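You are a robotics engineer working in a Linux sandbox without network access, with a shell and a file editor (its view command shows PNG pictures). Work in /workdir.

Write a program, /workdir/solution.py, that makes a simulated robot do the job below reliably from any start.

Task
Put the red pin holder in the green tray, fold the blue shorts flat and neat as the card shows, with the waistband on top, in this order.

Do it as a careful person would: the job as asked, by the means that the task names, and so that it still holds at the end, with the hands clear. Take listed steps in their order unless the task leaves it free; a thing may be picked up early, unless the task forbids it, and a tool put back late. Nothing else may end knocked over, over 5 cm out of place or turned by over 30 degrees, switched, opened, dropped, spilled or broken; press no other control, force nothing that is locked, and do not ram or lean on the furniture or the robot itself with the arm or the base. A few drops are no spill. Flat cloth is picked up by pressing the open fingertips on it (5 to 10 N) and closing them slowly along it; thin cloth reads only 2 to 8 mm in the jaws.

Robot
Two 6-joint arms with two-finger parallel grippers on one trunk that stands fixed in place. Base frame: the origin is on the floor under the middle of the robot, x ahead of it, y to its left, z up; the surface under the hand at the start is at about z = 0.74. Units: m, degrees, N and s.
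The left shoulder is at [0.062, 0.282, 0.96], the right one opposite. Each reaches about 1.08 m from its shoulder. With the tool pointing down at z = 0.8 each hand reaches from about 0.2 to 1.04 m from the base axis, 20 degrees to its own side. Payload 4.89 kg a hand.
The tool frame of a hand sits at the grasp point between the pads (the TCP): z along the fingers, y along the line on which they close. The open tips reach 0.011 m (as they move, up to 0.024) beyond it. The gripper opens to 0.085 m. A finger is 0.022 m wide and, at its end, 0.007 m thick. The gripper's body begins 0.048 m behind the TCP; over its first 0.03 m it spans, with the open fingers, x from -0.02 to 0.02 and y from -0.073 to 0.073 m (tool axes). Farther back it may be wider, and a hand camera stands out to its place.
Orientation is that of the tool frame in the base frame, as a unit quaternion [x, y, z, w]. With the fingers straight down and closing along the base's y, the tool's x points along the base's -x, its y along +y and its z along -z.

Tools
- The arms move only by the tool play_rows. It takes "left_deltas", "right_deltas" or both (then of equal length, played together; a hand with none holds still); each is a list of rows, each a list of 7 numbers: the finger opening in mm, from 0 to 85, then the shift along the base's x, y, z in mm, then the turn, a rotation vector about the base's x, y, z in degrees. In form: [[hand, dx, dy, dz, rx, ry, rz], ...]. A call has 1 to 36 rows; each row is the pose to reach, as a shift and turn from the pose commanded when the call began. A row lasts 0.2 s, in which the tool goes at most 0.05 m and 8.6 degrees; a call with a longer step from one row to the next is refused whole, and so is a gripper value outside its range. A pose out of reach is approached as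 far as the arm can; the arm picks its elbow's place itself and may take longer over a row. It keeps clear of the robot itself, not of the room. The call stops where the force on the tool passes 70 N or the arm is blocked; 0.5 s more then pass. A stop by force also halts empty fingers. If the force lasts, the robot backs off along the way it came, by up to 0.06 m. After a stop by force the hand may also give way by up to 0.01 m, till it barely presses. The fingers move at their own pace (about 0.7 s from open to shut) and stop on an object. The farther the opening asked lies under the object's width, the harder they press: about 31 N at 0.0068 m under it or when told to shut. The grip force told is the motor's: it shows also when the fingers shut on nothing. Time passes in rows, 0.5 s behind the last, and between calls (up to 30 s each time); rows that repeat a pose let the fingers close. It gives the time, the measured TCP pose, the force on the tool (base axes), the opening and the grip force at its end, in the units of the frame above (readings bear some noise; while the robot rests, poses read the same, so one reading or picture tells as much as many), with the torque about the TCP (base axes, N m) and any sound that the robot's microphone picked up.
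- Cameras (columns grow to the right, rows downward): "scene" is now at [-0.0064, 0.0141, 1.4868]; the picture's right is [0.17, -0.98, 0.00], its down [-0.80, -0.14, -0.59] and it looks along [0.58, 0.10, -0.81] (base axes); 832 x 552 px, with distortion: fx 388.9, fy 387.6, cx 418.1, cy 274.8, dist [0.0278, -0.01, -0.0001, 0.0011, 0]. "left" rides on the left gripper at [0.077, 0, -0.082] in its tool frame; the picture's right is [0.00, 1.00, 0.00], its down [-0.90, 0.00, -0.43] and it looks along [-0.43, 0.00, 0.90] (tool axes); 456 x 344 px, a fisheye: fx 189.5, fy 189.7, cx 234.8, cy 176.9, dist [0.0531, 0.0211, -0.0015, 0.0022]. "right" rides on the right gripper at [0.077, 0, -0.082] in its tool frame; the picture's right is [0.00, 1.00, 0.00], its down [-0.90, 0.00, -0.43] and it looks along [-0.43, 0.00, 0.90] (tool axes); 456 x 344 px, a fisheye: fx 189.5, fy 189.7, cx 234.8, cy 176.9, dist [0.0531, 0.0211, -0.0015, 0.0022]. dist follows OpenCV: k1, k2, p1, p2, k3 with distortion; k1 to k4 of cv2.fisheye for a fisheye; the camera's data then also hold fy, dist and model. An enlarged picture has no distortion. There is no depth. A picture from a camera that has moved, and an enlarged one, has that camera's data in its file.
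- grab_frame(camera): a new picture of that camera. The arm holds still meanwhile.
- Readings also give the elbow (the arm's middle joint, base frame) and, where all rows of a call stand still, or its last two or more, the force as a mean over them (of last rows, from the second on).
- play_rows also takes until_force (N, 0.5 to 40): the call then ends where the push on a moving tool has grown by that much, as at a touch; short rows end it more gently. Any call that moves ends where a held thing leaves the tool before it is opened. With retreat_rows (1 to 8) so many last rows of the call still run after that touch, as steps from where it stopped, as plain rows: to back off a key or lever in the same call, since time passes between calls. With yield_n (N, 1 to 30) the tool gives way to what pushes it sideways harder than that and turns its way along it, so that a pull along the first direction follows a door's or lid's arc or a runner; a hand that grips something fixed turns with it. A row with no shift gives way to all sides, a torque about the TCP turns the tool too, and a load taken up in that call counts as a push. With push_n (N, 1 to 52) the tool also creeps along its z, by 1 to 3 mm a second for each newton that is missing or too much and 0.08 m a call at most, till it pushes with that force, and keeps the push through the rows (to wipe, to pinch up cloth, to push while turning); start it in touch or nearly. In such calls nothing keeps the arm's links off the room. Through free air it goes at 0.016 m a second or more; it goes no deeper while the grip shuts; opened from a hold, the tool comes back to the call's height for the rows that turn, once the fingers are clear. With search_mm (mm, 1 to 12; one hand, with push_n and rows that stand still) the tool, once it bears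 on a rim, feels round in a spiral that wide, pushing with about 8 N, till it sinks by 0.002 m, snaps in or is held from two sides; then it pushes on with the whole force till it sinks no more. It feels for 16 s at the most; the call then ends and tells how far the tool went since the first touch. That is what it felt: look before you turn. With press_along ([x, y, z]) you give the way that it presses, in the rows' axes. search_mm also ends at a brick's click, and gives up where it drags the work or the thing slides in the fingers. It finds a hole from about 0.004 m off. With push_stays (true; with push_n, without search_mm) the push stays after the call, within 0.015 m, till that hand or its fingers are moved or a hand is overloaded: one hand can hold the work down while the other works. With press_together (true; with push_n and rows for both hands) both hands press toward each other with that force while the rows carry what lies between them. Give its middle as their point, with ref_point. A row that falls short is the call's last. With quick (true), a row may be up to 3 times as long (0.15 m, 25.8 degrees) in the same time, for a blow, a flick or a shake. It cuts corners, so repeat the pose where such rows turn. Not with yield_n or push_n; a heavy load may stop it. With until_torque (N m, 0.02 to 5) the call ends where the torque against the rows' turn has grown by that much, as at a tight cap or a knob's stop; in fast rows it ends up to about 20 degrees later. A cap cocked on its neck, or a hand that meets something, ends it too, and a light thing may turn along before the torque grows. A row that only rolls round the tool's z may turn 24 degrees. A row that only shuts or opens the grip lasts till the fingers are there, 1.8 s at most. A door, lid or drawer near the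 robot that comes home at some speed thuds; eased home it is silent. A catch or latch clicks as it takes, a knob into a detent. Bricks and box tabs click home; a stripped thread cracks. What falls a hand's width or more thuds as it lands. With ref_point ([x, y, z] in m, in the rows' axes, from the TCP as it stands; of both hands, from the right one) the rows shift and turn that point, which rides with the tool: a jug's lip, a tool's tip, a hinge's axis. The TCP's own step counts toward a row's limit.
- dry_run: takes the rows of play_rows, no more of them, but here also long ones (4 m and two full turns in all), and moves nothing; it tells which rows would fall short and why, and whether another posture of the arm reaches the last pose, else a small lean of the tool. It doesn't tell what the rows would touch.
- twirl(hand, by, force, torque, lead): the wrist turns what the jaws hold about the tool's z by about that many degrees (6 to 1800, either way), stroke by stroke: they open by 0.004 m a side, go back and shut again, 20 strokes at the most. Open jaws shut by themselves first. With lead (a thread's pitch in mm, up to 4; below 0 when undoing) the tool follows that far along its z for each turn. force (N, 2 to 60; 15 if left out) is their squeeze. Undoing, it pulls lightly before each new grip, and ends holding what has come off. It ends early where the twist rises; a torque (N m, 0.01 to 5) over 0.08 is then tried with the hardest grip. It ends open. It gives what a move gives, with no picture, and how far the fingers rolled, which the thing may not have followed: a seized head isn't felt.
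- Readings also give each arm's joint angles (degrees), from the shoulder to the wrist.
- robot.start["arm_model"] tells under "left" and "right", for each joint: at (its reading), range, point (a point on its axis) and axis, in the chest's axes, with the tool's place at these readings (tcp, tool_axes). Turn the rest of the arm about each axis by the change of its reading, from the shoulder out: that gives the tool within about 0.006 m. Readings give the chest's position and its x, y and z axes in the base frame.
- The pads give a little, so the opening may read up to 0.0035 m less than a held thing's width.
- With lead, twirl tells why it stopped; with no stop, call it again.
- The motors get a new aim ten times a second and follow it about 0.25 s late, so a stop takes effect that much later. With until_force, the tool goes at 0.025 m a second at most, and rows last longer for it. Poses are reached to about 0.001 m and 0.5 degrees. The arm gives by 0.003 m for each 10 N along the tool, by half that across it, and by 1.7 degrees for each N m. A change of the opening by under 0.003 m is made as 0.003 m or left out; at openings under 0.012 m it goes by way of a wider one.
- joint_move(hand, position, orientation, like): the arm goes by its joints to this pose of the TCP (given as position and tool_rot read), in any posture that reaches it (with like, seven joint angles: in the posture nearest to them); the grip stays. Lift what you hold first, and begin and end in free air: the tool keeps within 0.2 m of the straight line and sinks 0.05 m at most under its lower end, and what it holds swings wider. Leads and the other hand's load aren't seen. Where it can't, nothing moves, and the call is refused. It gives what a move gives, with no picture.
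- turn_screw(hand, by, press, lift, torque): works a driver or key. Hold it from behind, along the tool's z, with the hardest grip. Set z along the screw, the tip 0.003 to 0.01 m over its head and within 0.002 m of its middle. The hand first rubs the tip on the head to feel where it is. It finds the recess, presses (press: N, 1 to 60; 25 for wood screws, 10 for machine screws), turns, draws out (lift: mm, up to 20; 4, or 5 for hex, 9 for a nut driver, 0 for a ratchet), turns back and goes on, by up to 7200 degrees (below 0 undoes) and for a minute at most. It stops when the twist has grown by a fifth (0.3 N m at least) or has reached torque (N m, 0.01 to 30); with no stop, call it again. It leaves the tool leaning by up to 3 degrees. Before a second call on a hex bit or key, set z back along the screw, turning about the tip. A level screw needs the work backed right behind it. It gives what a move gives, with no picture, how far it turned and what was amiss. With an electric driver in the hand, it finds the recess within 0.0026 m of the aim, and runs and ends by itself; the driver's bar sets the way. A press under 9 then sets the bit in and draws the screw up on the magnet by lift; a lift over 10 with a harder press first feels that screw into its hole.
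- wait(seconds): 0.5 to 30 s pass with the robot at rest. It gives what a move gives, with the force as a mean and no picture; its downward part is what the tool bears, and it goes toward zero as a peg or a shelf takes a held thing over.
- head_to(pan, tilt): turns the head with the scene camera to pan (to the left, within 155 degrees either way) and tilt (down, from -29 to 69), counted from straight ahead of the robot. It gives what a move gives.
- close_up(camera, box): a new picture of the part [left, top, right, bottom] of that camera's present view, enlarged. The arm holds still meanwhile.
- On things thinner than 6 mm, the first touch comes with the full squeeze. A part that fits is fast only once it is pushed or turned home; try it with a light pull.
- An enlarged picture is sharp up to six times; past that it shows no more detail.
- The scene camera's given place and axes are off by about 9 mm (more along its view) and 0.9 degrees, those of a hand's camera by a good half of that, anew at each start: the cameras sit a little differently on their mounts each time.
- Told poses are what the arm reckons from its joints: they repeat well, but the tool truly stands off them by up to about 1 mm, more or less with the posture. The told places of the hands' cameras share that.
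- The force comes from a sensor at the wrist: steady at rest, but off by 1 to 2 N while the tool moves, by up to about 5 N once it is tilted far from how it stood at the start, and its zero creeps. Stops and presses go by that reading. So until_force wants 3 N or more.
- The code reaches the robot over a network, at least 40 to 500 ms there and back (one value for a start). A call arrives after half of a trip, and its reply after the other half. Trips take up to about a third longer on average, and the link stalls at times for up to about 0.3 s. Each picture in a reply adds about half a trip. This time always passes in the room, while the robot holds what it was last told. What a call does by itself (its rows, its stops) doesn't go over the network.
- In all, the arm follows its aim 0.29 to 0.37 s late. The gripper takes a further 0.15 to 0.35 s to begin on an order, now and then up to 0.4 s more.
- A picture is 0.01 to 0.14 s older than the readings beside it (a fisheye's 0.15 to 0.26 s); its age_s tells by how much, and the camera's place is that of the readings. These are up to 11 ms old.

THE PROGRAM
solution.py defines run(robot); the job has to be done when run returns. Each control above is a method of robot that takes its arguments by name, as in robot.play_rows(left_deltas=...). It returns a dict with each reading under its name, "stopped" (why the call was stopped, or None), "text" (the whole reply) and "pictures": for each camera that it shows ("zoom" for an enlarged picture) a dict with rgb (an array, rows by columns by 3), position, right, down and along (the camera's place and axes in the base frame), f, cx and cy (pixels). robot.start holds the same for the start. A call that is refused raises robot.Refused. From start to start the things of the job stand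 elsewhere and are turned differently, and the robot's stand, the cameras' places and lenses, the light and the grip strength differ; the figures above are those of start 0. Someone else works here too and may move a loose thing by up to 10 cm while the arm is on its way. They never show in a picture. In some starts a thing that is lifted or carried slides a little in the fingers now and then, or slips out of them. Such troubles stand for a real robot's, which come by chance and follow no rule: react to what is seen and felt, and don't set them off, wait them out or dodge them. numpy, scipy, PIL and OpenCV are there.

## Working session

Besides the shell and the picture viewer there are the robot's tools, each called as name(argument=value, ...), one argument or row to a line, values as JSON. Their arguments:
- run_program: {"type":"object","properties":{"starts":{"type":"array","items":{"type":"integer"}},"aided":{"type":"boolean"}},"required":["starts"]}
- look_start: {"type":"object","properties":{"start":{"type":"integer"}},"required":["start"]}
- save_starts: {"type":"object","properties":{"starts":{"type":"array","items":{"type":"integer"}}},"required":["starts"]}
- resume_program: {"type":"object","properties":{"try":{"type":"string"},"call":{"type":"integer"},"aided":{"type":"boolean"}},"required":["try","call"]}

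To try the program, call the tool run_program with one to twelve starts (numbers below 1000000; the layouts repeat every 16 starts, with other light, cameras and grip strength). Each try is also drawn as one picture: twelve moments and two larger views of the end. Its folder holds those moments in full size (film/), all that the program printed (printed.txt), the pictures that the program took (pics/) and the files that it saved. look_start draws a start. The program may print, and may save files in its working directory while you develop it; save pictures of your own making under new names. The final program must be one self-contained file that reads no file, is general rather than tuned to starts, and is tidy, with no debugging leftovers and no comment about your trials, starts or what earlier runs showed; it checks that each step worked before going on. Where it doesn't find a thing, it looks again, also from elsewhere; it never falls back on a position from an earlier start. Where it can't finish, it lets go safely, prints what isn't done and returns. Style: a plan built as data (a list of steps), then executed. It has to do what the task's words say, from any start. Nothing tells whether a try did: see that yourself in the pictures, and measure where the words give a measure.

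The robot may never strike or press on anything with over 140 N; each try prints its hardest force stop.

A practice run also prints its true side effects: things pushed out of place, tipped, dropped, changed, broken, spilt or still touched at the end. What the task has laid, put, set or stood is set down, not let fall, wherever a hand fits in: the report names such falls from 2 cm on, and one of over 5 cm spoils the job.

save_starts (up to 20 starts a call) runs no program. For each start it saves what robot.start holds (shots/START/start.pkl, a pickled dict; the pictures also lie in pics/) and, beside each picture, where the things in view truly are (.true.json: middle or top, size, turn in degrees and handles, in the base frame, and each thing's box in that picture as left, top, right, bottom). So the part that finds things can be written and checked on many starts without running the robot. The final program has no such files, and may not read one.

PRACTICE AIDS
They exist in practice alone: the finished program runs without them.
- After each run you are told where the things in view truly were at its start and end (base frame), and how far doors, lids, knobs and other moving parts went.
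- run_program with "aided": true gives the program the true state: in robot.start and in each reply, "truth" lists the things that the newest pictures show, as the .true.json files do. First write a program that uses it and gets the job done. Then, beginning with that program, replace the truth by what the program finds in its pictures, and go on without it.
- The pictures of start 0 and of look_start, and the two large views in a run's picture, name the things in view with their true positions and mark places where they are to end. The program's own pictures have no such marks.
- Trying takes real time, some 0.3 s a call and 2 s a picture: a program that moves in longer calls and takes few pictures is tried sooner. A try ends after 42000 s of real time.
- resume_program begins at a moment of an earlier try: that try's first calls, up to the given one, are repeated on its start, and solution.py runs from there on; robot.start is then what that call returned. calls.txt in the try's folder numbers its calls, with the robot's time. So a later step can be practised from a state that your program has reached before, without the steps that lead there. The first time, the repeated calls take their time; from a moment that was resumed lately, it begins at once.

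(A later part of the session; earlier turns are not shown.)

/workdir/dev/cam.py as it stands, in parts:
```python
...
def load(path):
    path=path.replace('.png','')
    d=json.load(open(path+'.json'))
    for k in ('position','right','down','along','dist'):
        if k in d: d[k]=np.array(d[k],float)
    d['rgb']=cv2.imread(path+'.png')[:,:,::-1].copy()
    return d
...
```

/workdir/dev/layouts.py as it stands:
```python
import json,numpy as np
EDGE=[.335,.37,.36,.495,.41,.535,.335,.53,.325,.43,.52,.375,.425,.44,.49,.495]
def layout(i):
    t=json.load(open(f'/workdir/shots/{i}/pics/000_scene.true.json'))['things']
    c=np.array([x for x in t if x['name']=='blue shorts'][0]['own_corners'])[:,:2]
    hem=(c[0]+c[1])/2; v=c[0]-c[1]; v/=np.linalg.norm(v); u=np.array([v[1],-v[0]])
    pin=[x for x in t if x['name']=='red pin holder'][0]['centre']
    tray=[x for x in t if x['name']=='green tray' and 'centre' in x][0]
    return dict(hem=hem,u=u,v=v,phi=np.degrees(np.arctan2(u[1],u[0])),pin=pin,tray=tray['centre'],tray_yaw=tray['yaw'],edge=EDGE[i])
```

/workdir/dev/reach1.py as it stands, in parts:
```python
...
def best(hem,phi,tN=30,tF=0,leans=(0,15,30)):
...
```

View /workdir/v/a.png

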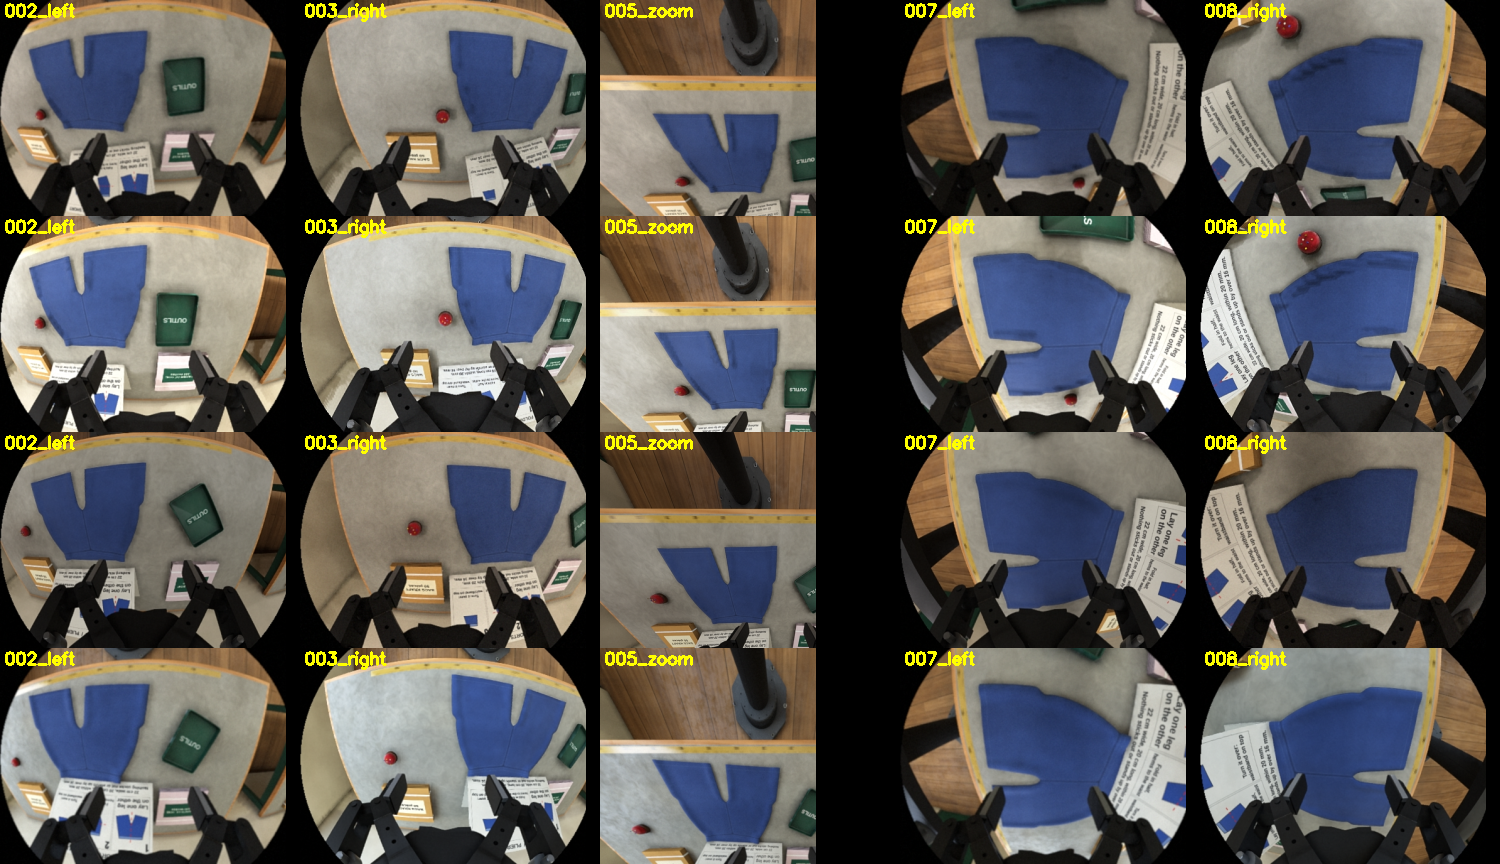

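```bash
cd /workdir
mkdir -p src; cat > src/p1_see.py <<'EOF'
"""Put the red pin holder in the green tray, then fold the blue shorts as the card shows.

Lengths are in metres and angles in degrees; finger openings are in millimetres.
"""
import itertools
from collections import namedtuple

import cv2
import numpy as np
from scipy import ndimage
from scipy.optimize import least_squares
from scipy.spatial import cKDTree
from scipy.spatial.distance import cdist
from scipy.spatial.transform import Rotation

HANDS = ("left", "right")
SIDE = {"left": 1, "right": -1}
UP = np.array([0.0, 0.0, 1.0])
TABLE_Z = 0.74


class Trouble(Exception):
    """A step did not come out as it should."""


# ---------------------------------------------------------------- plane geometry

def unit(vector):
    return np.asarray(vector, float) / np.linalg.norm(vector)


def heading(vector):
    return np.degrees(np.arctan2(vector[1], vector[0]))


def at_height(xy, z):
    xy = np.asarray(xy, float)
    return np.concatenate([xy, np.full(xy.shape[:-1] + (1,), z)], -1)


class Frame:
    """Axes on the table: `along` runs from the hems to the waist, `across` to the left of that."""

    def __init__(self, origin, angle):
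        self.origin, self.angle = np.asarray(origin, float), angle
        self.along = np.array([np.cos(np.radians(angle)), np.sin(np.radians(angle))])
        self.across = np.array([-self.along[1], self.along[0]])

    def point(self, along, across):
        return self.origin + np.multiply.outer(along, self.along) + np.multiply.outer(across, self.across)

    def local(self, xy):
        offset = np.asarray(xy) - self.origin
        return np.stack([offset @ self.along, offset @ self.across], -1)


class Grid:
    """The cells of a top view; rows run along the base's x, columns along its y."""

    def __init__(self, low, high, cell):
        self.low, self.cell = np.asarray(low, float), cell
        counts = np.round((np.asarray(high) - self.low) / cell).astype(int)
        self.xy = self.low + cell * np.moveaxis(np.indices(counts), 0, -1)

    def contour_xy(self, contour):
        return self.low + self.cell * contour.reshape(-1, 2)[:, ::-1]

    def sample(self, image, xy):
        index = np.moveaxis((np.asarray(xy) - self.low) / self.cell, -1, 0)
        return ndimage.map_coordinates(image.astype(np.float32), index, order=1)


WORK_AREA = Grid((0.15, -0.9), (1.25, 0.9), 0.0025)


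# ---------------------------------------------------------------- cameras

def mounted(picture, error):
    """Place and axes of a camera, put right by its mounting error (shift and turn, in its own axes)."""
    axes = np.array([picture["right"], picture["down"], picture["along"]], float)
    position = np.asarray(picture["position"], float) + error[:3] @ axes
    return position, Rotation.from_rotvec(error[3:]).as_matrix().T @ axes


class View:
    """One picture, with the means to lay it out on a level plane."""

    def __init__(self, camera, picture, error, fingers_open=True):
        self.camera, self.picture, self.fingers_open = camera, picture, fingers_open
        self.position, self.axes = mounted(picture, error)
        self.white = self.table_colour()

    def pixels(self, points):
        """Where points show in the picture, and whether they do (a hand's own fingers hide some)."""
        picture, k = self.picture, self.picture["dist"]
        x, y, z = np.moveaxis((points - self.position) @ self.axes.T, -1, 0)
        if picture["model"] == "fisheye":
            radius = np.hypot(x, y) + 1e-9
            angle = np.arctan2(radius, z)
            scale = angle * np.polyval([k[3], k[2], k[1], k[0], 1], angle ** 2) / radius
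            a, b = x * scale, y * scale
            shows = (angle < 1.08) & (y < (0.12 if self.fingers_open else 0.06) * z)
            if self.fingers_open:
                shows |= (abs(x) < 0.24 * z) & (y > 0) & (y < 0.55 * z)
        else:
            a, b = x / np.maximum(z, 1e-3), y / np.maximum(z, 1e-3)
            square = np.minimum(a * a + b * b, 4.0)
            shows = square < 4.0
            scale = np.polyval([k[4], k[1], k[0], 1], square)
            a, b = (a * scale + 2 * k[2] * a * b + k[3] * (square + 2 * a * a),
                    b * scale + 2 * k[3] * a * b + k[2] * (square + 2 * b * b))
        column, row = picture["f"] * a + picture["cx"], picture["fy"] * b + picture["cy"]
        height, width = picture["rgb"].shape[:2]
        shows &= (column > 2) & (column < width - 3) & (row > 2) & (row < height - 3)
        return column.astype(np.float32), row.astype(np.float32), shows

    def laid_out(self, xy, z):
        column, row, shows = self.pixels(at_height(xy, z))
        return cv2.remap(self.picture["rgb"].astype(np.float32), column, row, cv2.INTER_LINEAR), shows

    def table_colour(self):
        rgb, shows = self.laid_out(WORK_AREA.xy[::2, ::2], TABLE_Z)
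        grey = shows & (rgb.min(-1) > 0.66 * rgb.max(-1)) & (rgb.min(-1) > 45)
        return np.median(rgb[grey], axis=0) if grey.sum() > 50 else np.full(3, 128.0)

    def top_view(self, grid, z):
        """Colours on the grid, scaled so that the table is (1, 1, 1), and how well each cell is seen."""
        rgb, shows = self.laid_out(grid.xy, z)
        distance = np.linalg.norm(at_height(grid.xy, z) - self.position, axis=-1)
        steepness = (self.position[2] - z) / distance
        return (rgb / self.white).astype(np.float32), shows * steepness ** 6 / distance ** 2


def merged_top_view(views, grid, z):
    tops = [view.top_view(grid, z) for view in views]
    total = sum(weight for _, weight in tops)
    rgb = sum(rgb * weight[..., None] for rgb, weight in tops) / (total[..., None] + 1e-12)
    return rgb.astype(np.float32), total > 0


# ---------------------------------------------------------------- finding things

def channels(rgb):
    return np.moveaxis(cv2.GaussianBlur(rgb, (0, 0), 1.0), -1, 0)


def is_blue(rgb):
    r, g, b = channels(rgb)
    return (b - (r + g) / 2 > 0.13 * (r + g + b) + 0.02) & (b - g > 0.55 * (b - r))


def is_red(rgb):
    r, g, b = channels(rgb)
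    return (r > 2.0 * g + 0.05) & (r > 1.6 * b) & (g - b < 0.12 * r)


def is_green(rgb):
    r, g, b = channels(rgb)
    return (g > 1.35 * r + 0.01) & (g > 1.02 * b) & (g < 1.0)


def is_orange(rgb):
    r, g, b = channels(rgb)
    return (r > 1.2 * g) & (r > 1.5 * b) & (g > b)


def is_bare_table(rgb):
    colours = channels(rgb)
    return (colours.min(0) > 0.82 * colours.max(0)) & (colours.min(0) > 0.5) & (colours.max(0) < 1.5)


def blobs(mask, grid, closing):
    """The outer contours of a mask, after gaps up to `closing` wide have been filled."""
    size = 2 * int(closing / grid.cell / 2) + 1
    kernel = cv2.getStructuringElement(cv2.MORPH_ELLIPSE, (size, size))
    closed = cv2.morphologyEx(mask.astype(np.uint8), cv2.MORPH_CLOSE, kernel)
    contours = cv2.findContours(closed, cv2.RETR_EXTERNAL, cv2.CHAIN_APPROX_NONE)[0]
    return [grid.contour_xy(contour) for contour in contours if len(contour) > 12]


def area(outline):
    return cv2.contourArea(np.float32(outline))


def middle(outline):
    moments = cv2.moments(np.float32(outline * 1000))
    return np.array([moments["m10"], moments["m01"]]) / moments["m00"] / 1000


def depth_inside(outline, xy):
    """Distance of a point from an outline; below zero outside it."""
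    return cv2.pointPolygonTest(np.float32(outline * 1000), tuple(float(v) * 1000 for v in xy), True) / 1000


def normals(outline, span=4):
    tangent = np.roll(outline, -span, 0) - np.roll(outline, span, 0)
    tangent /= np.linalg.norm(tangent, axis=1, keepdims=True) + 1e-12
    turn = np.sign(cv2.contourArea(np.float32(outline), True))
    return turn * np.stack([tangent[:, 1], -tangent[:, 0]], 1)


def find_pin_holder(views):
    """The middle of the round red thing, from the view that sees it best."""
    found = []
    for view in views:
        rgb, weight = view.top_view(WORK_AREA, TABLE_Z + 0.022)
        for outline in blobs(is_red(rgb) & (weight > 0), WORK_AREA, 0.012):
            hull = cv2.convexHull(np.float32(outline))[:, 0].astype(float)
            sides = sorted(cv2.minAreaRect(np.float32(hull))[1])
            if 0.03 < sides[0] < 0.058 and sides[1] < 0.075:
                seen_well = WORK_AREA.sample(weight, outline + 0.004 * normals(outline)).min()
                found.append((seen_well, middle(hull)))
    return max(found, key=lambda item: item[0])[1] if found else None


Tray = namedtuple("Tray", "middle outline")


def find_tray(views):
    """The green rectangle of a tray's size that has table round it."""
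    found = []
    for view in views:
        rgb, weight = view.top_view(WORK_AREA, TABLE_Z + 0.015)
        table = is_bare_table(rgb)
        for outline in blobs(is_green(rgb) & (weight > 0), WORK_AREA, 0.02):
            box = cv2.minAreaRect(np.float32(outline))
            short, long = sorted(box[1])
            if 0.11 < short < 0.19 and 0.17 < long < 0.26 and area(outline) > 0.65 * short * long:
                if WORK_AREA.sample(table, outline + 0.025 * normals(outline)).mean() > 0.4:
                    seen_well = np.percentile(WORK_AREA.sample(weight, outline + 0.005 * normals(outline)), 15)
                    found.append((seen_well, Tray(np.array(box[0]), cv2.boxPoints(box).astype(float))))
    return max(found, key=lambda item: item[0])[1] if found else None


def find_table_edge(views, shorts):
    """The x at which the table's orange front edge ends, in front of the shorts."""
    rgb, seen = merged_top_view(views, WORK_AREA, TABLE_Z)
    x, y = WORK_AREA.xy[:, 0, 0], WORK_AREA.xy[0, :, 1]
    columns = (y > shorts[:, 1].min() - 0.1) & (y < shorts[:, 1].max() + 0.1)
    share = (is_orange(rgb) & seen)[:, columns].sum(1) / np.maximum(seen[:, columns].sum(1), 40)
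    rows = np.flatnonzero((share > 0.35) & (x < shorts[:, 0].min() + 0.05))
    return x[rows.max()] if len(rows) else shorts[:, 0].min() - 0.02


def locate_cloth(views):
    """The rough middle of the largest blue patch."""
    rgb, seen = merged_top_view(views, WORK_AREA, TABLE_Z)
    patches = [p for p in blobs(is_blue(rgb) & seen, WORK_AREA, 0.01) if 0.02 < area(p) < 0.25]
    return middle(max(patches, key=area)) if patches else None


def trace_cloth(views, near, z):
    """The cloth's outline, set on the steepest change of colour, and which of its points are really seen."""
    grid = Grid(np.asarray(near) - 0.36, np.asarray(near) + 0.36, 0.0015)
    rgb, seen = merged_top_view(views, grid, z)
    patches = blobs(is_blue(rgb) & seen, grid, 0.005)
    if not patches:
        return None, None
    outline = max(patches, key=area)
    outward = normals(outline)
    steps = np.linspace(-0.006, 0.006, 13)
    r, g, b = channels(rgb)
    profile = grid.sample(b - (r + g) / 2, outline[:, None] + steps[:, None] * outward[:, None])
    fall = np.maximum(-np.gradient(profile, axis=1), 0) ** 2 + 1e-12
    shift = ndimage.gaussian_filter1d(fall @ steps / fall.sum(1), 2, mode="wrap")
    outside = outline + 0.009 * outward
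    really_seen = (grid.sample(seen, outside) > 0.99) & (grid.sample(g, outside) > 0.3)
    return outline + shift[:, None] * outward, really_seen


def mounting_errors(views, near):
    """The mounting error of each camera that makes all views agree on the flat cloth's outline."""
    z = TABLE_Z + 0.004
    cameras = sorted({view.camera for view in views})
    traces = []
    for view in views:
        outline, seen = trace_cloth([view], near, z)
        if outline is not None and seen.sum() > 100:
            rays = (at_height(outline[seen], z) - view.position) @ view.axes.T
            traces.append((view, rays, normals(outline)[seen]))
    usual = np.concatenate([np.repeat([0.006, 0.011] if c == "scene" else [0.0035, 0.006], 3) for c in cameras])

    def outlines(scaled):
        errors = dict(zip(cameras, (scaled * usual).reshape(-1, 6)))
        for view, rays, _ in traces:
            position, axes = mounted(view.picture, errors[view.camera])
            rays = rays @ axes
            yield position[:2] + rays[:, :2] * (z - position[2]) / rays[:, 2:]

    def misfits(scaled, matches):
        points = list(outlines(scaled))
        return np.concatenate([((points[i][a] - points[j][b]) * traces[j][2][b]).sum(1) * weight
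                               for i, j, a, b, weight in matches] + [scaled * 0.002])

    scaled = np.zeros(len(usual))
    for reach in (0.04, 0.015, 0.008):
        points, matches = list(outlines(scaled)), []
        for i, j in itertools.combinations(range(len(traces)), 2):
            a = np.arange(0, len(points[i]), 5)
            distance, b = cKDTree(points[j]).query(points[i][a])
            good = (distance < reach) & ((traces[i][2][a] * traces[j][2][b]).sum(1) > 0.9)
            weight = 0.2 if "scene" in (traces[i][0].camera, traces[j][0].camera) else 1.0
            matches.append((i, j, a[good], b[good], weight))
        scaled = least_squares(misfits, scaled, args=(matches,), loss="soft_l1", f_scale=0.001, max_nfev=12).x
    return dict(zip(cameras, (scaled * usual).reshape(-1, 6)))


class Cloth:
    """An outline of the shorts, spread or folded, in their own frame."""

    def __init__(self, outline, frame):
        self.outline, self.frame = outline, frame
        self.points = frame.local(outline)
        self.low, self.high = np.percentile(self.points, [1, 99], axis=0)
        self.length, self.width = self.high - self.low
        self.centre = (self.low + self.high) / 2
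        self.middle = frame.point(*self.centre)
        self.area = area(outline)

    def edge(self, axis, sign, at):
        """How far the cloth reaches along an axis (0 or 1), where the other coordinate is `at`."""
        band = self.points[abs(self.points[:, 1 - axis] - at) < 0.008, axis]
        if not len(band):
            raise Trouble("the shorts have no edge where one should be")
        return np.median(band[sign * band > (sign * band).max() - 0.008])

    def end(self, sign, across):
        return self.edge(0, sign, across)

    def side(self, sign, along):
        return self.edge(1, sign, along)


def spread_shorts(outline):
    """Spread shorts in a frame whose origin lies between the hems; the gap between the legs tells which end."""
    hull = cv2.convexHull(np.float32(outline))[:, 0].astype(float)
    crotch = max(outline[::3], key=lambda point: depth_inside(hull, point))
    mouth = [p for p in outline if np.linalg.norm(p - crotch) < 0.1]
    frame = Frame(crotch, heading(middle(outline) - np.mean(mouth, axis=0)))
    for band in (0.04, 0.012):
        local = frame.local(outline)
        ends = local[(abs(local[:, 1]) > 0.06) & (abs(local[:, 1]) < 0.2) & (local[:, 0] < -0.03)]
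        hems = np.concatenate([leg[leg[:, 0] < leg[:, 0].min() + band]
                               for leg in (ends[ends[:, 1] > 0], ends[ends[:, 1] < 0]) if len(leg)] or [ends])
        if len(hems) < 50:
            raise Trouble("the shorts do not lie spread out")
        frame = Frame(crotch, frame.angle - np.degrees(np.arctan(np.polyfit(hems[:, 1], hems[:, 0], 1)[0])))
    cloth = Cloth(outline, frame)
    return Cloth(outline, Frame(frame.point(cloth.low[0], cloth.centre[1]), frame.angle))
EOF
cat > dev/t_see.py <<'EOF'
import sys,time,glob,pickle; sys.path.insert(0,'/workdir/src')
from p1_see import *
from cam import load
from layouts import layout
np.set_printoptions(precision=1,suppress=True,linewidth=200)
Z6=np.zeros(6)
for i in range(16):
    s=pickle.load(open(f'/workdir/shots/{i}/start.pkl','rb')); L=layout(i)
    V=[View(c,p,Z6) for c,p in s['pictures'].items()]
    t=time.time(); p=find_pin_holder(V); tr=find_tray(V); c=locate_cloth(V)
    print(i,'pin',None if p is None else (p-L['pin'][:2])*1000,'tray',None if tr is None else (tr.middle-L['tray'][:2])*1000,'cloth',(c-L['hem']-0.17*L['u'])*1000,'%.2f'%(time.time()-t))
for d in sorted(glob.glob('/workdir/runs/007*')):
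    i=int(d.split('start')[-1]); L=layout(i)
    P=[(f.split('_')[-1][:-4],load(f)) for f in sorted(glob.glob(d+'/pics/*.png')) if 'zoom' not in f and '000_' not in f]
    V=[View(c,p,Z6) for c,p in P]; near=locate_cloth(V)
    t=time.time(); E=mounting_errors(V,near); t=time.time()-t
    print(i,'%.1fs'%t,{c:np.r_[e[:3]*1000,np.degrees(e[3:])] for c,e in E.items()})
    for name,W in (('raw',V[:2]),('A',[View(c,p,E[c]) for c,p in P[:2]]),('B',[View(c,p,E[c]) for c,p in P[3:]]),('scene',[View(c,p,E[c]) for c,p in P[2:3]])):
        o,seen=trace_cloth(W,near,0.744); c=spread_shorts(o)
        T=Frame(L['hem'],L['phi']); loc=lambda a,b:T.local(c.frame.point(a,b))*1000
        p=find_pin_holder(W); tr=find_tray(W)
        print('   ',name,'ang %.1f'%(c.frame.angle-L['phi']),'hem',*[loc(c.end(-1,s*.21),c.side(s,.02)) for s in(1,-1)],'waist',*[loc(c.end(1,s*.12),c.side(s,c.length-.02)) for s in(1,-1)],'seen %.2f area %.4f'%(seen.mean(),c.area),'pin',None if p is None else (p-L['pin'][:2])*1000,'tray',None if tr is None else (tr.middle-L['tray'][:2])*1000,'edge %.3f'%find_table_edge(W,o))
EOF
cd dev; python3 t_see.py
```

```text
0 pin [-2.7  0.4] tray [2.1 0.2] cloth [-1.1 -3.2] 0.47
1 pin [ 4.8 13.1] tray [1.5 0.8] cloth [8.  2.9] 0.43
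2 pin [-25.2  10.8] tray [-0.6 -7.8] cloth [-8.1 -1.7] 0.43
3 pin [39.9  7.3] tray [39.7 23.9] cloth [40.   6.4] 0.43
4 pin [-10.5   5. ] tray [-29.5 -17.9] cloth [-6.7  3.1] 0.43
5 pin [ 2.8 -7.2] tray [  5.2 -10.9] cloth [0.8 3. ] 0.45
6 pin [ 8.3 19. ] tray [-1.7 16.5] cloth [ 3.9 -3.5] 0.47
7 pin [4.7 3.5] tray [12.8  3.9] cloth [10.6  1.1] 0.45
8 pin [-4.8  2.6] tray [-2.6 -8.5] cloth [-1.  -2.8] 0.42
9 pin [ 11.4 -10.8] tray [ 3.7 -1.7] cloth [15.4 -7.6] 0.41
10 pin [-3.2  4.9] tray [-1.1 -1.6] cloth [-1.9 -2.3] 0.42
11 pin [-9.5 -0.7] tray [9.7 5.1] cloth [-4.6 -3.2] 0.42
12 pin [-5.  -4.6] tray [-3.   2.8] cloth [-5.  -2.4] 0.42
13 pin [-1.7 -0.6] tray [-4.2 -2.5] cloth [-5.7 -3.5] 0.42
14 pin [-26.9   5.3] tray [15.3 -4.7] cloth [7.2 4. ] 0.42
15 pin [21.4 -5.9] tray [26.8  6.2] cloth [14.8 -2.5] 0.43
10 0.2s {'left': array([ 2.7,  1.2, -1.8, -0.1, -0.1,  0.1]), 'right': array([-4.6, -0.4,  1.9,  0. , -0.1,  0.2]), 'scene': array([-8.6, -0.4,  1.4,  0.3, -0.2,  0.3])}
    raw ang -0.1 hem [ -1.6 236.7] [  -2.5 -234.7] waist [362.2 142.6] [ 364.2 -141.4] seen 0.82 area 0.1326 pin [-3.6  4. ] tray [ 0. -1.] edge 0.547
    A ang -0.1 hem [ -0.6 239.7] [  -1.2 -239.3] waist [364.4 144.1] [ 338.7 -147.6] seen 0.82 area 0.1355 pin [-4.5 -1.5] tray [2.2 2.3] edge 0.547
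    B ang -0.1 hem [ -2.6 240.3] [  -2.6 -240.4] waist [369.9 144. ] [ 366.3 -148.2] seen 0.82 area 0.1387 pin [-1.9  1. ] tray None edge 0.547
    scene ang -0.1 hem [  0.8 239.3] [  -0.6 -240.7] waist [371.7 145.6] [ 368.6 -148.7] seen 1.00 area 0.1422 pin [-7.6  1.3] tray [0.4 1.8] edge 0.547
14 0.3s {'left': array([ 4.5,  0.8,  3.5,  0. , -1. ,  0.6]), 'right': array([-5.1,  9.3, -8.8, -0.3, -0.2,  0.3]), 'scene': array([-8.7,  2.9,  4.6, -0.2, -0.2,  0.7])}
    raw ang -1.0 hem [ -1.2 240. ] [  -6.2 -233.2] waist [367.1 147.3] [ 345.9 -143.7] seen 0.83 area 0.1342 pin [-15.1   5.8] tray [1.5 6.5] edge 0.490
    A ang -0.4 hem [  1.1 241. ] [  -2.3 -238. ] waist [367.9 144.1] [ 346.7 -148.6] seen 0.83 area 0.1388 pin [-3.7 -0.8] tray [4.  2.7] edge 0.493
    B ang -0.3 hem [ -0.2 241.4] [  -4.2 -239.7] waist [370.4 144.6] [ 367.8 -148.6] seen 0.83 area 0.1410 pin [-1.7  0.8] tray None edge 0.495
    scene ang -0.3 hem [  0.6 241.8] [  -1.3 -239.3] waist [373.1 145.8] [ 366.9 -148.8] seen 1.00 area 0.1426 pin [-8.1  0.6] tray [2.4 2.3] edge 0.498
2 0.3s {'left': array([  3.7,   5. , -10.9,   0. ,  -0. ,  -0.1]), 'right': array([ 2.2, -1.5, -1.2, -0.2, -0.1, -0.3]), 'scene': array([ 0.6, -2. , -4.8,  0.8,  0.2,  0.1])}
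    raw ang -0.4 hem [  3.2 235.7] [   0.1 -238.5] waist [357.  141.8] [ 361.4 -147.9] seen 0.82 area 0.1323 pin [-2.5  1.7] tray [ 0.5 -7.7] edge 0.402
    A ang -0.0 hem [  0.3 238.6] [   0.1 -237.7] waist [366.1 143.4] [ 361.5 -146. ] seen 0.83 area 0.1360 pin [-1.9  2.5] tray [2.5 1.1] edge 0.397
    B ang -0.0 hem [ -1.4 238.7] [  -1.  -237.7] waist [370.  143.9] [ 366.2 -146.3] seen 0.86 area 0.1379 pin None tray None edge 0.400
    scene ang -0.1 hem [  1.6 238. ] [   1.5 -237.2] waist [370.2 146.4] [ 367.4 -146.9] seen 1.00 area 0.1405 pin [-5.8  3.2] tray [ 0.7 -3. ] edge 0.397
3 0.3s {'left': array([ 1.3, -0.2,  3.9,  0.6,  0.1,  0.6]), 'right': array([ 1.3,  7.8, -5.6,  0. ,  0.2, -0.6]), 'scene': array([ 4.4, -0.9,  0.3, -1.5,  0.8,  0.3])}
    raw ang -1.1 hem [  3.7 233.5] [  -3.7 -238.9] waist [331.  141.6] [ 357.2 -154.4] seen 0.82 area 0.1327 pin [-15.7   4.5] tray [ 7.1 -1.5] edge 0.500
    A ang -0.3 hem [  0.5 237.6] [  -1.6 -238.6] waist [335.4 139.6] [ 364.8 -148.1] seen 0.83 area 0.1354 pin [-5.   2.9] tray [ 4.2 -0.2] edge 0.498
    B ang -0.3 hem [ -0.5 237.7] [  -3.3 -239.2] waist [373.8 139.2] [ 369.3 -147.3] seen 0.84 area 0.1383 pin None tray None edge 0.500
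    scene ang -0.3 hem [  1.9 237.6] [  -1.1 -239.2] waist [374.4 142. ] [ 370.1 -149.5] seen 1.00 area 0.1418 pin [-10.4   4.3] tray [ 2.  -2.5] edge 0.512
4 0.3s {'left': array([-0.4,  3.6,  8.6,  0.1,  0.1,  0.1]), 'right': array([-4.4,  1.6, -4.6, -0.1,  0.4,  0.4]), 'scene': array([-3. , -3.5,  8.5,  0.8, -0.4,  0.8])}
    raw ang 1.8 hem [ -8.3 237.9] [   2.  -238.5] waist [312.2  51.1] [ 358.6 -145.9] seen 0.85 area 0.1339 pin [-5.4  2.5] tray [-1.6  1.2] edge 0.445
    A ang 0.2 hem [ -0.7 239.6] [  -0.3 -237.8] waist [317.6  33.5] [ 362.6 -146. ] seen 0.85 area 0.1348 pin [-4.   1.2] tray [ 2.5 -0.2] edge 0.448
    B ang -0.1 hem [ -1.5 240.1] [  -1.5 -238.2] waist [372.1 144.7] [ 364.7 -146.5] seen 0.80 area 0.1360 pin [-1.2  2.9] tray None edge 0.448
    scene ang 0.0 hem [ -0.2 240. ] [  -1.3 -238.2] waist [368.9 147.2] [ 367.2 -145.9] seen 1.00 area 0.1413 pin [-6.3  3.6] tray [ 1.  -2.3] edge 0.448
5 0.3s {'left': array([ 1.4,  2.7,  5.6, -0. ,  0. ,  0.5]), 'right': array([-7.7,  6.3, -0.6, -0. , -0.1,  0.1]), 'scene': array([-12.5,  -0.1,  -5.5,  -0.1,   0.1,   0.6])}
    raw ang 0.1 hem [ -5.3 237. ] [  -6.1 -230. ] waist [367.1 142.9] [327.9  16.8] seen 0.84 area 0.1325 pin [-12.    9.3] tray [-0.2 -0.5] edge 0.540
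    A ang -0.1 hem [  1.  240.5] [  -1.1 -237.9] waist [366.8 144.4] [335.4 -75. ] seen 0.84 area 0.1363 pin [-5.2  0. ] tray [ 5.2 -0. ] edge 0.547
    B ang -0.1 hem [ -0.7 240.7] [  -2.7 -238.4] waist [370.2 144.1] [ 367.5 -147.2] seen 0.82 area 0.1398 pin None tray None edge 0.547
    scene ang 0.0 hem [  0.2 239.7] [  -0.2 -238.5] waist [375.2 144.2] [ 368.9 -148. ] seen 1.00 area 0.1422 pin [-7.4  3.2] tray [3.9 0.3] edge 0.547
```

```bash
cd /workdir/dev; cat > t_see2.py <<'EOF'
import sys,time,glob,pickle; sys.path.insert(0,'/workdir/src')
from p1_see import *
from cam import load
Z6=np.zeros(6); ims=[]
for d in sorted(glob.glob('/workdir/runs/007*')):
    P=[(f.split('_')[-1][:-4],load(f)) for f in sorted(glob.glob(d+'/pics/*.png')) if 'zoom' not in f and '000_' not in f]
    V=[View(c,p,Z6) for c,p in P]; near=locate_cloth(V); E=mounting_errors(V,near)
    W=[View(c,p,E[c]) for c,p in P[:3]]
    rgb,seen=merged_top_view(W,WORK_AREA,0.74)
    im=np.clip(rgb*140,0,255).astype(np.uint8)[...,::-1].copy()
    m=is_orange(rgb); im[:,300:420][m[:,300:420]]=(255,0,255)
    m=is_bare_table(rgb); im[:,100:230][m[:,100:230]]=(255,255,0)
    o,s=trace_cloth(W,near,0.744)
    for p,k in zip(o,s):
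        a=np.round((p-WORK_AREA.low)/WORK_AREA.cell).astype(int); im[a[0],a[1]]=(0,255,0) if k else (0,0,255)
    ims.append(im[::-1,::-1][20:400,60:660])
    col=rgb[:,330:390].mean(1); e=find_table_edge(W,o); k=int((e-0.15)/0.0025)
    print(d[-7:],e,[ (round(0.15+0.0025*j,3),col[j].round(2).tolist()) for j in range(k-20,k+3,3)])
cv2.imwrite('../v/a.png',np.vstack([np.hstack(ims[:3]),np.hstack(ims[3:])]))
EOF
python3 t_see2.py | sed 's/np.float64//g' | cut -c1-420
```

```text
start10 0.5475 [(0.495, [0.4399999976158142, 0.3100000023841858, 0.1899999976158142]), (0.502, [0.5400000214576721, 0.38999998569488525, 0.27000001072883606]), (0.51, [0.6399999856948853, 0.47999998927116394, 0.3400000035762787]), (0.517, [0.8600000143051147, 0.6499999761581421, 0.46000000834465027]), (0.525, [0.8799999952316284, 0.6600000262260437, 0.4699999988079071]), (0.532, [0.9599999785423279, 0.709999978542327
start14 0.49250000000000005 [(0.443, [0.550000011920929, 0.4000000059604645, 0.28999999165534973]), (0.45, [0.5699999928474426, 0.4300000071525574, 0.3100000023841858]), (0.458, [0.6299999952316284, 0.47999998927116394, 0.3400000035762787]), (0.465, [0.6899999976158142, 0.5400000214576721, 0.41999998688697815]), (0.473, [0.7699999809265137, 0.6000000238418579, 0.44999998807907104]), (0.48, [0.8100000023841858, 0.6299
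_start2 0.39749999999999996 [(0.345, [0.4099999964237213, 0.2800000011920929, 0.17000000178813934]), (0.353, [0.4000000059604645, 0.27000001072883606, 0.18000000715255737]), (0.36, [0.46000000834465027, 0.3199999928474426, 0.2199999988079071]), (0.367, [0.5099999904632568, 0.36000001430511475, 0.23999999463558197]), (0.375, [0.7200000286102295, 0.5, 0.33000001311302185]), (0.383, [0.7699999809265137, 0.54000002145767
_start3 0.49750000000000005 [(0.448, [0.699999988079071, 0.5799999833106995, 0.5]), (0.455, [0.7200000286102295, 0.6000000238418579, 0.5400000214576721]), (0.463, [0.7400000095367432, 0.6200000047683716, 0.550000011920929]), (0.47, [0.8100000023841858, 0.6600000262260437, 0.5699999928474426]), (0.478, [0.8399999737739563, 0.6800000071525574, 0.5699999928474426]), (0.485, [1.090000033378601, 0.8399999737739563, 0.6200
_start4 0.4475 [(0.395, [0.5899999737739563, 0.44999998807907104, 0.3400000035762787]), (0.402, [0.6100000143051147, 0.4699999988079071, 0.3700000047683716]), (0.41, [0.6600000262260437, 0.5099999904632568, 0.4099999964237213]), (0.417, [0.699999988079071, 0.5400000214576721, 0.4300000071525574]), (0.425, [0.8600000143051147, 0.6600000262260437, 0.5]), (0.432, [0.8899999856948853, 0.6700000166893005, 0.47999998927116
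_start5 0.5475 [(0.495, [0.6100000143051147, 0.4699999988079071, 0.3700000047683716]), (0.502, [0.6200000047683716, 0.5099999904632568, 0.4300000071525574]), (0.51, [0.6399999856948853, 0.5199999809265137, 0.4300000071525574]), (0.517, [0.6200000047683716, 0.46000000834465027, 0.33000001311302185]), (0.525, [0.7599999904632568, 0.5600000023841858, 0.4000000059604645]), (0.532, [0.8299999833106995, 0.6100000143051147,
```

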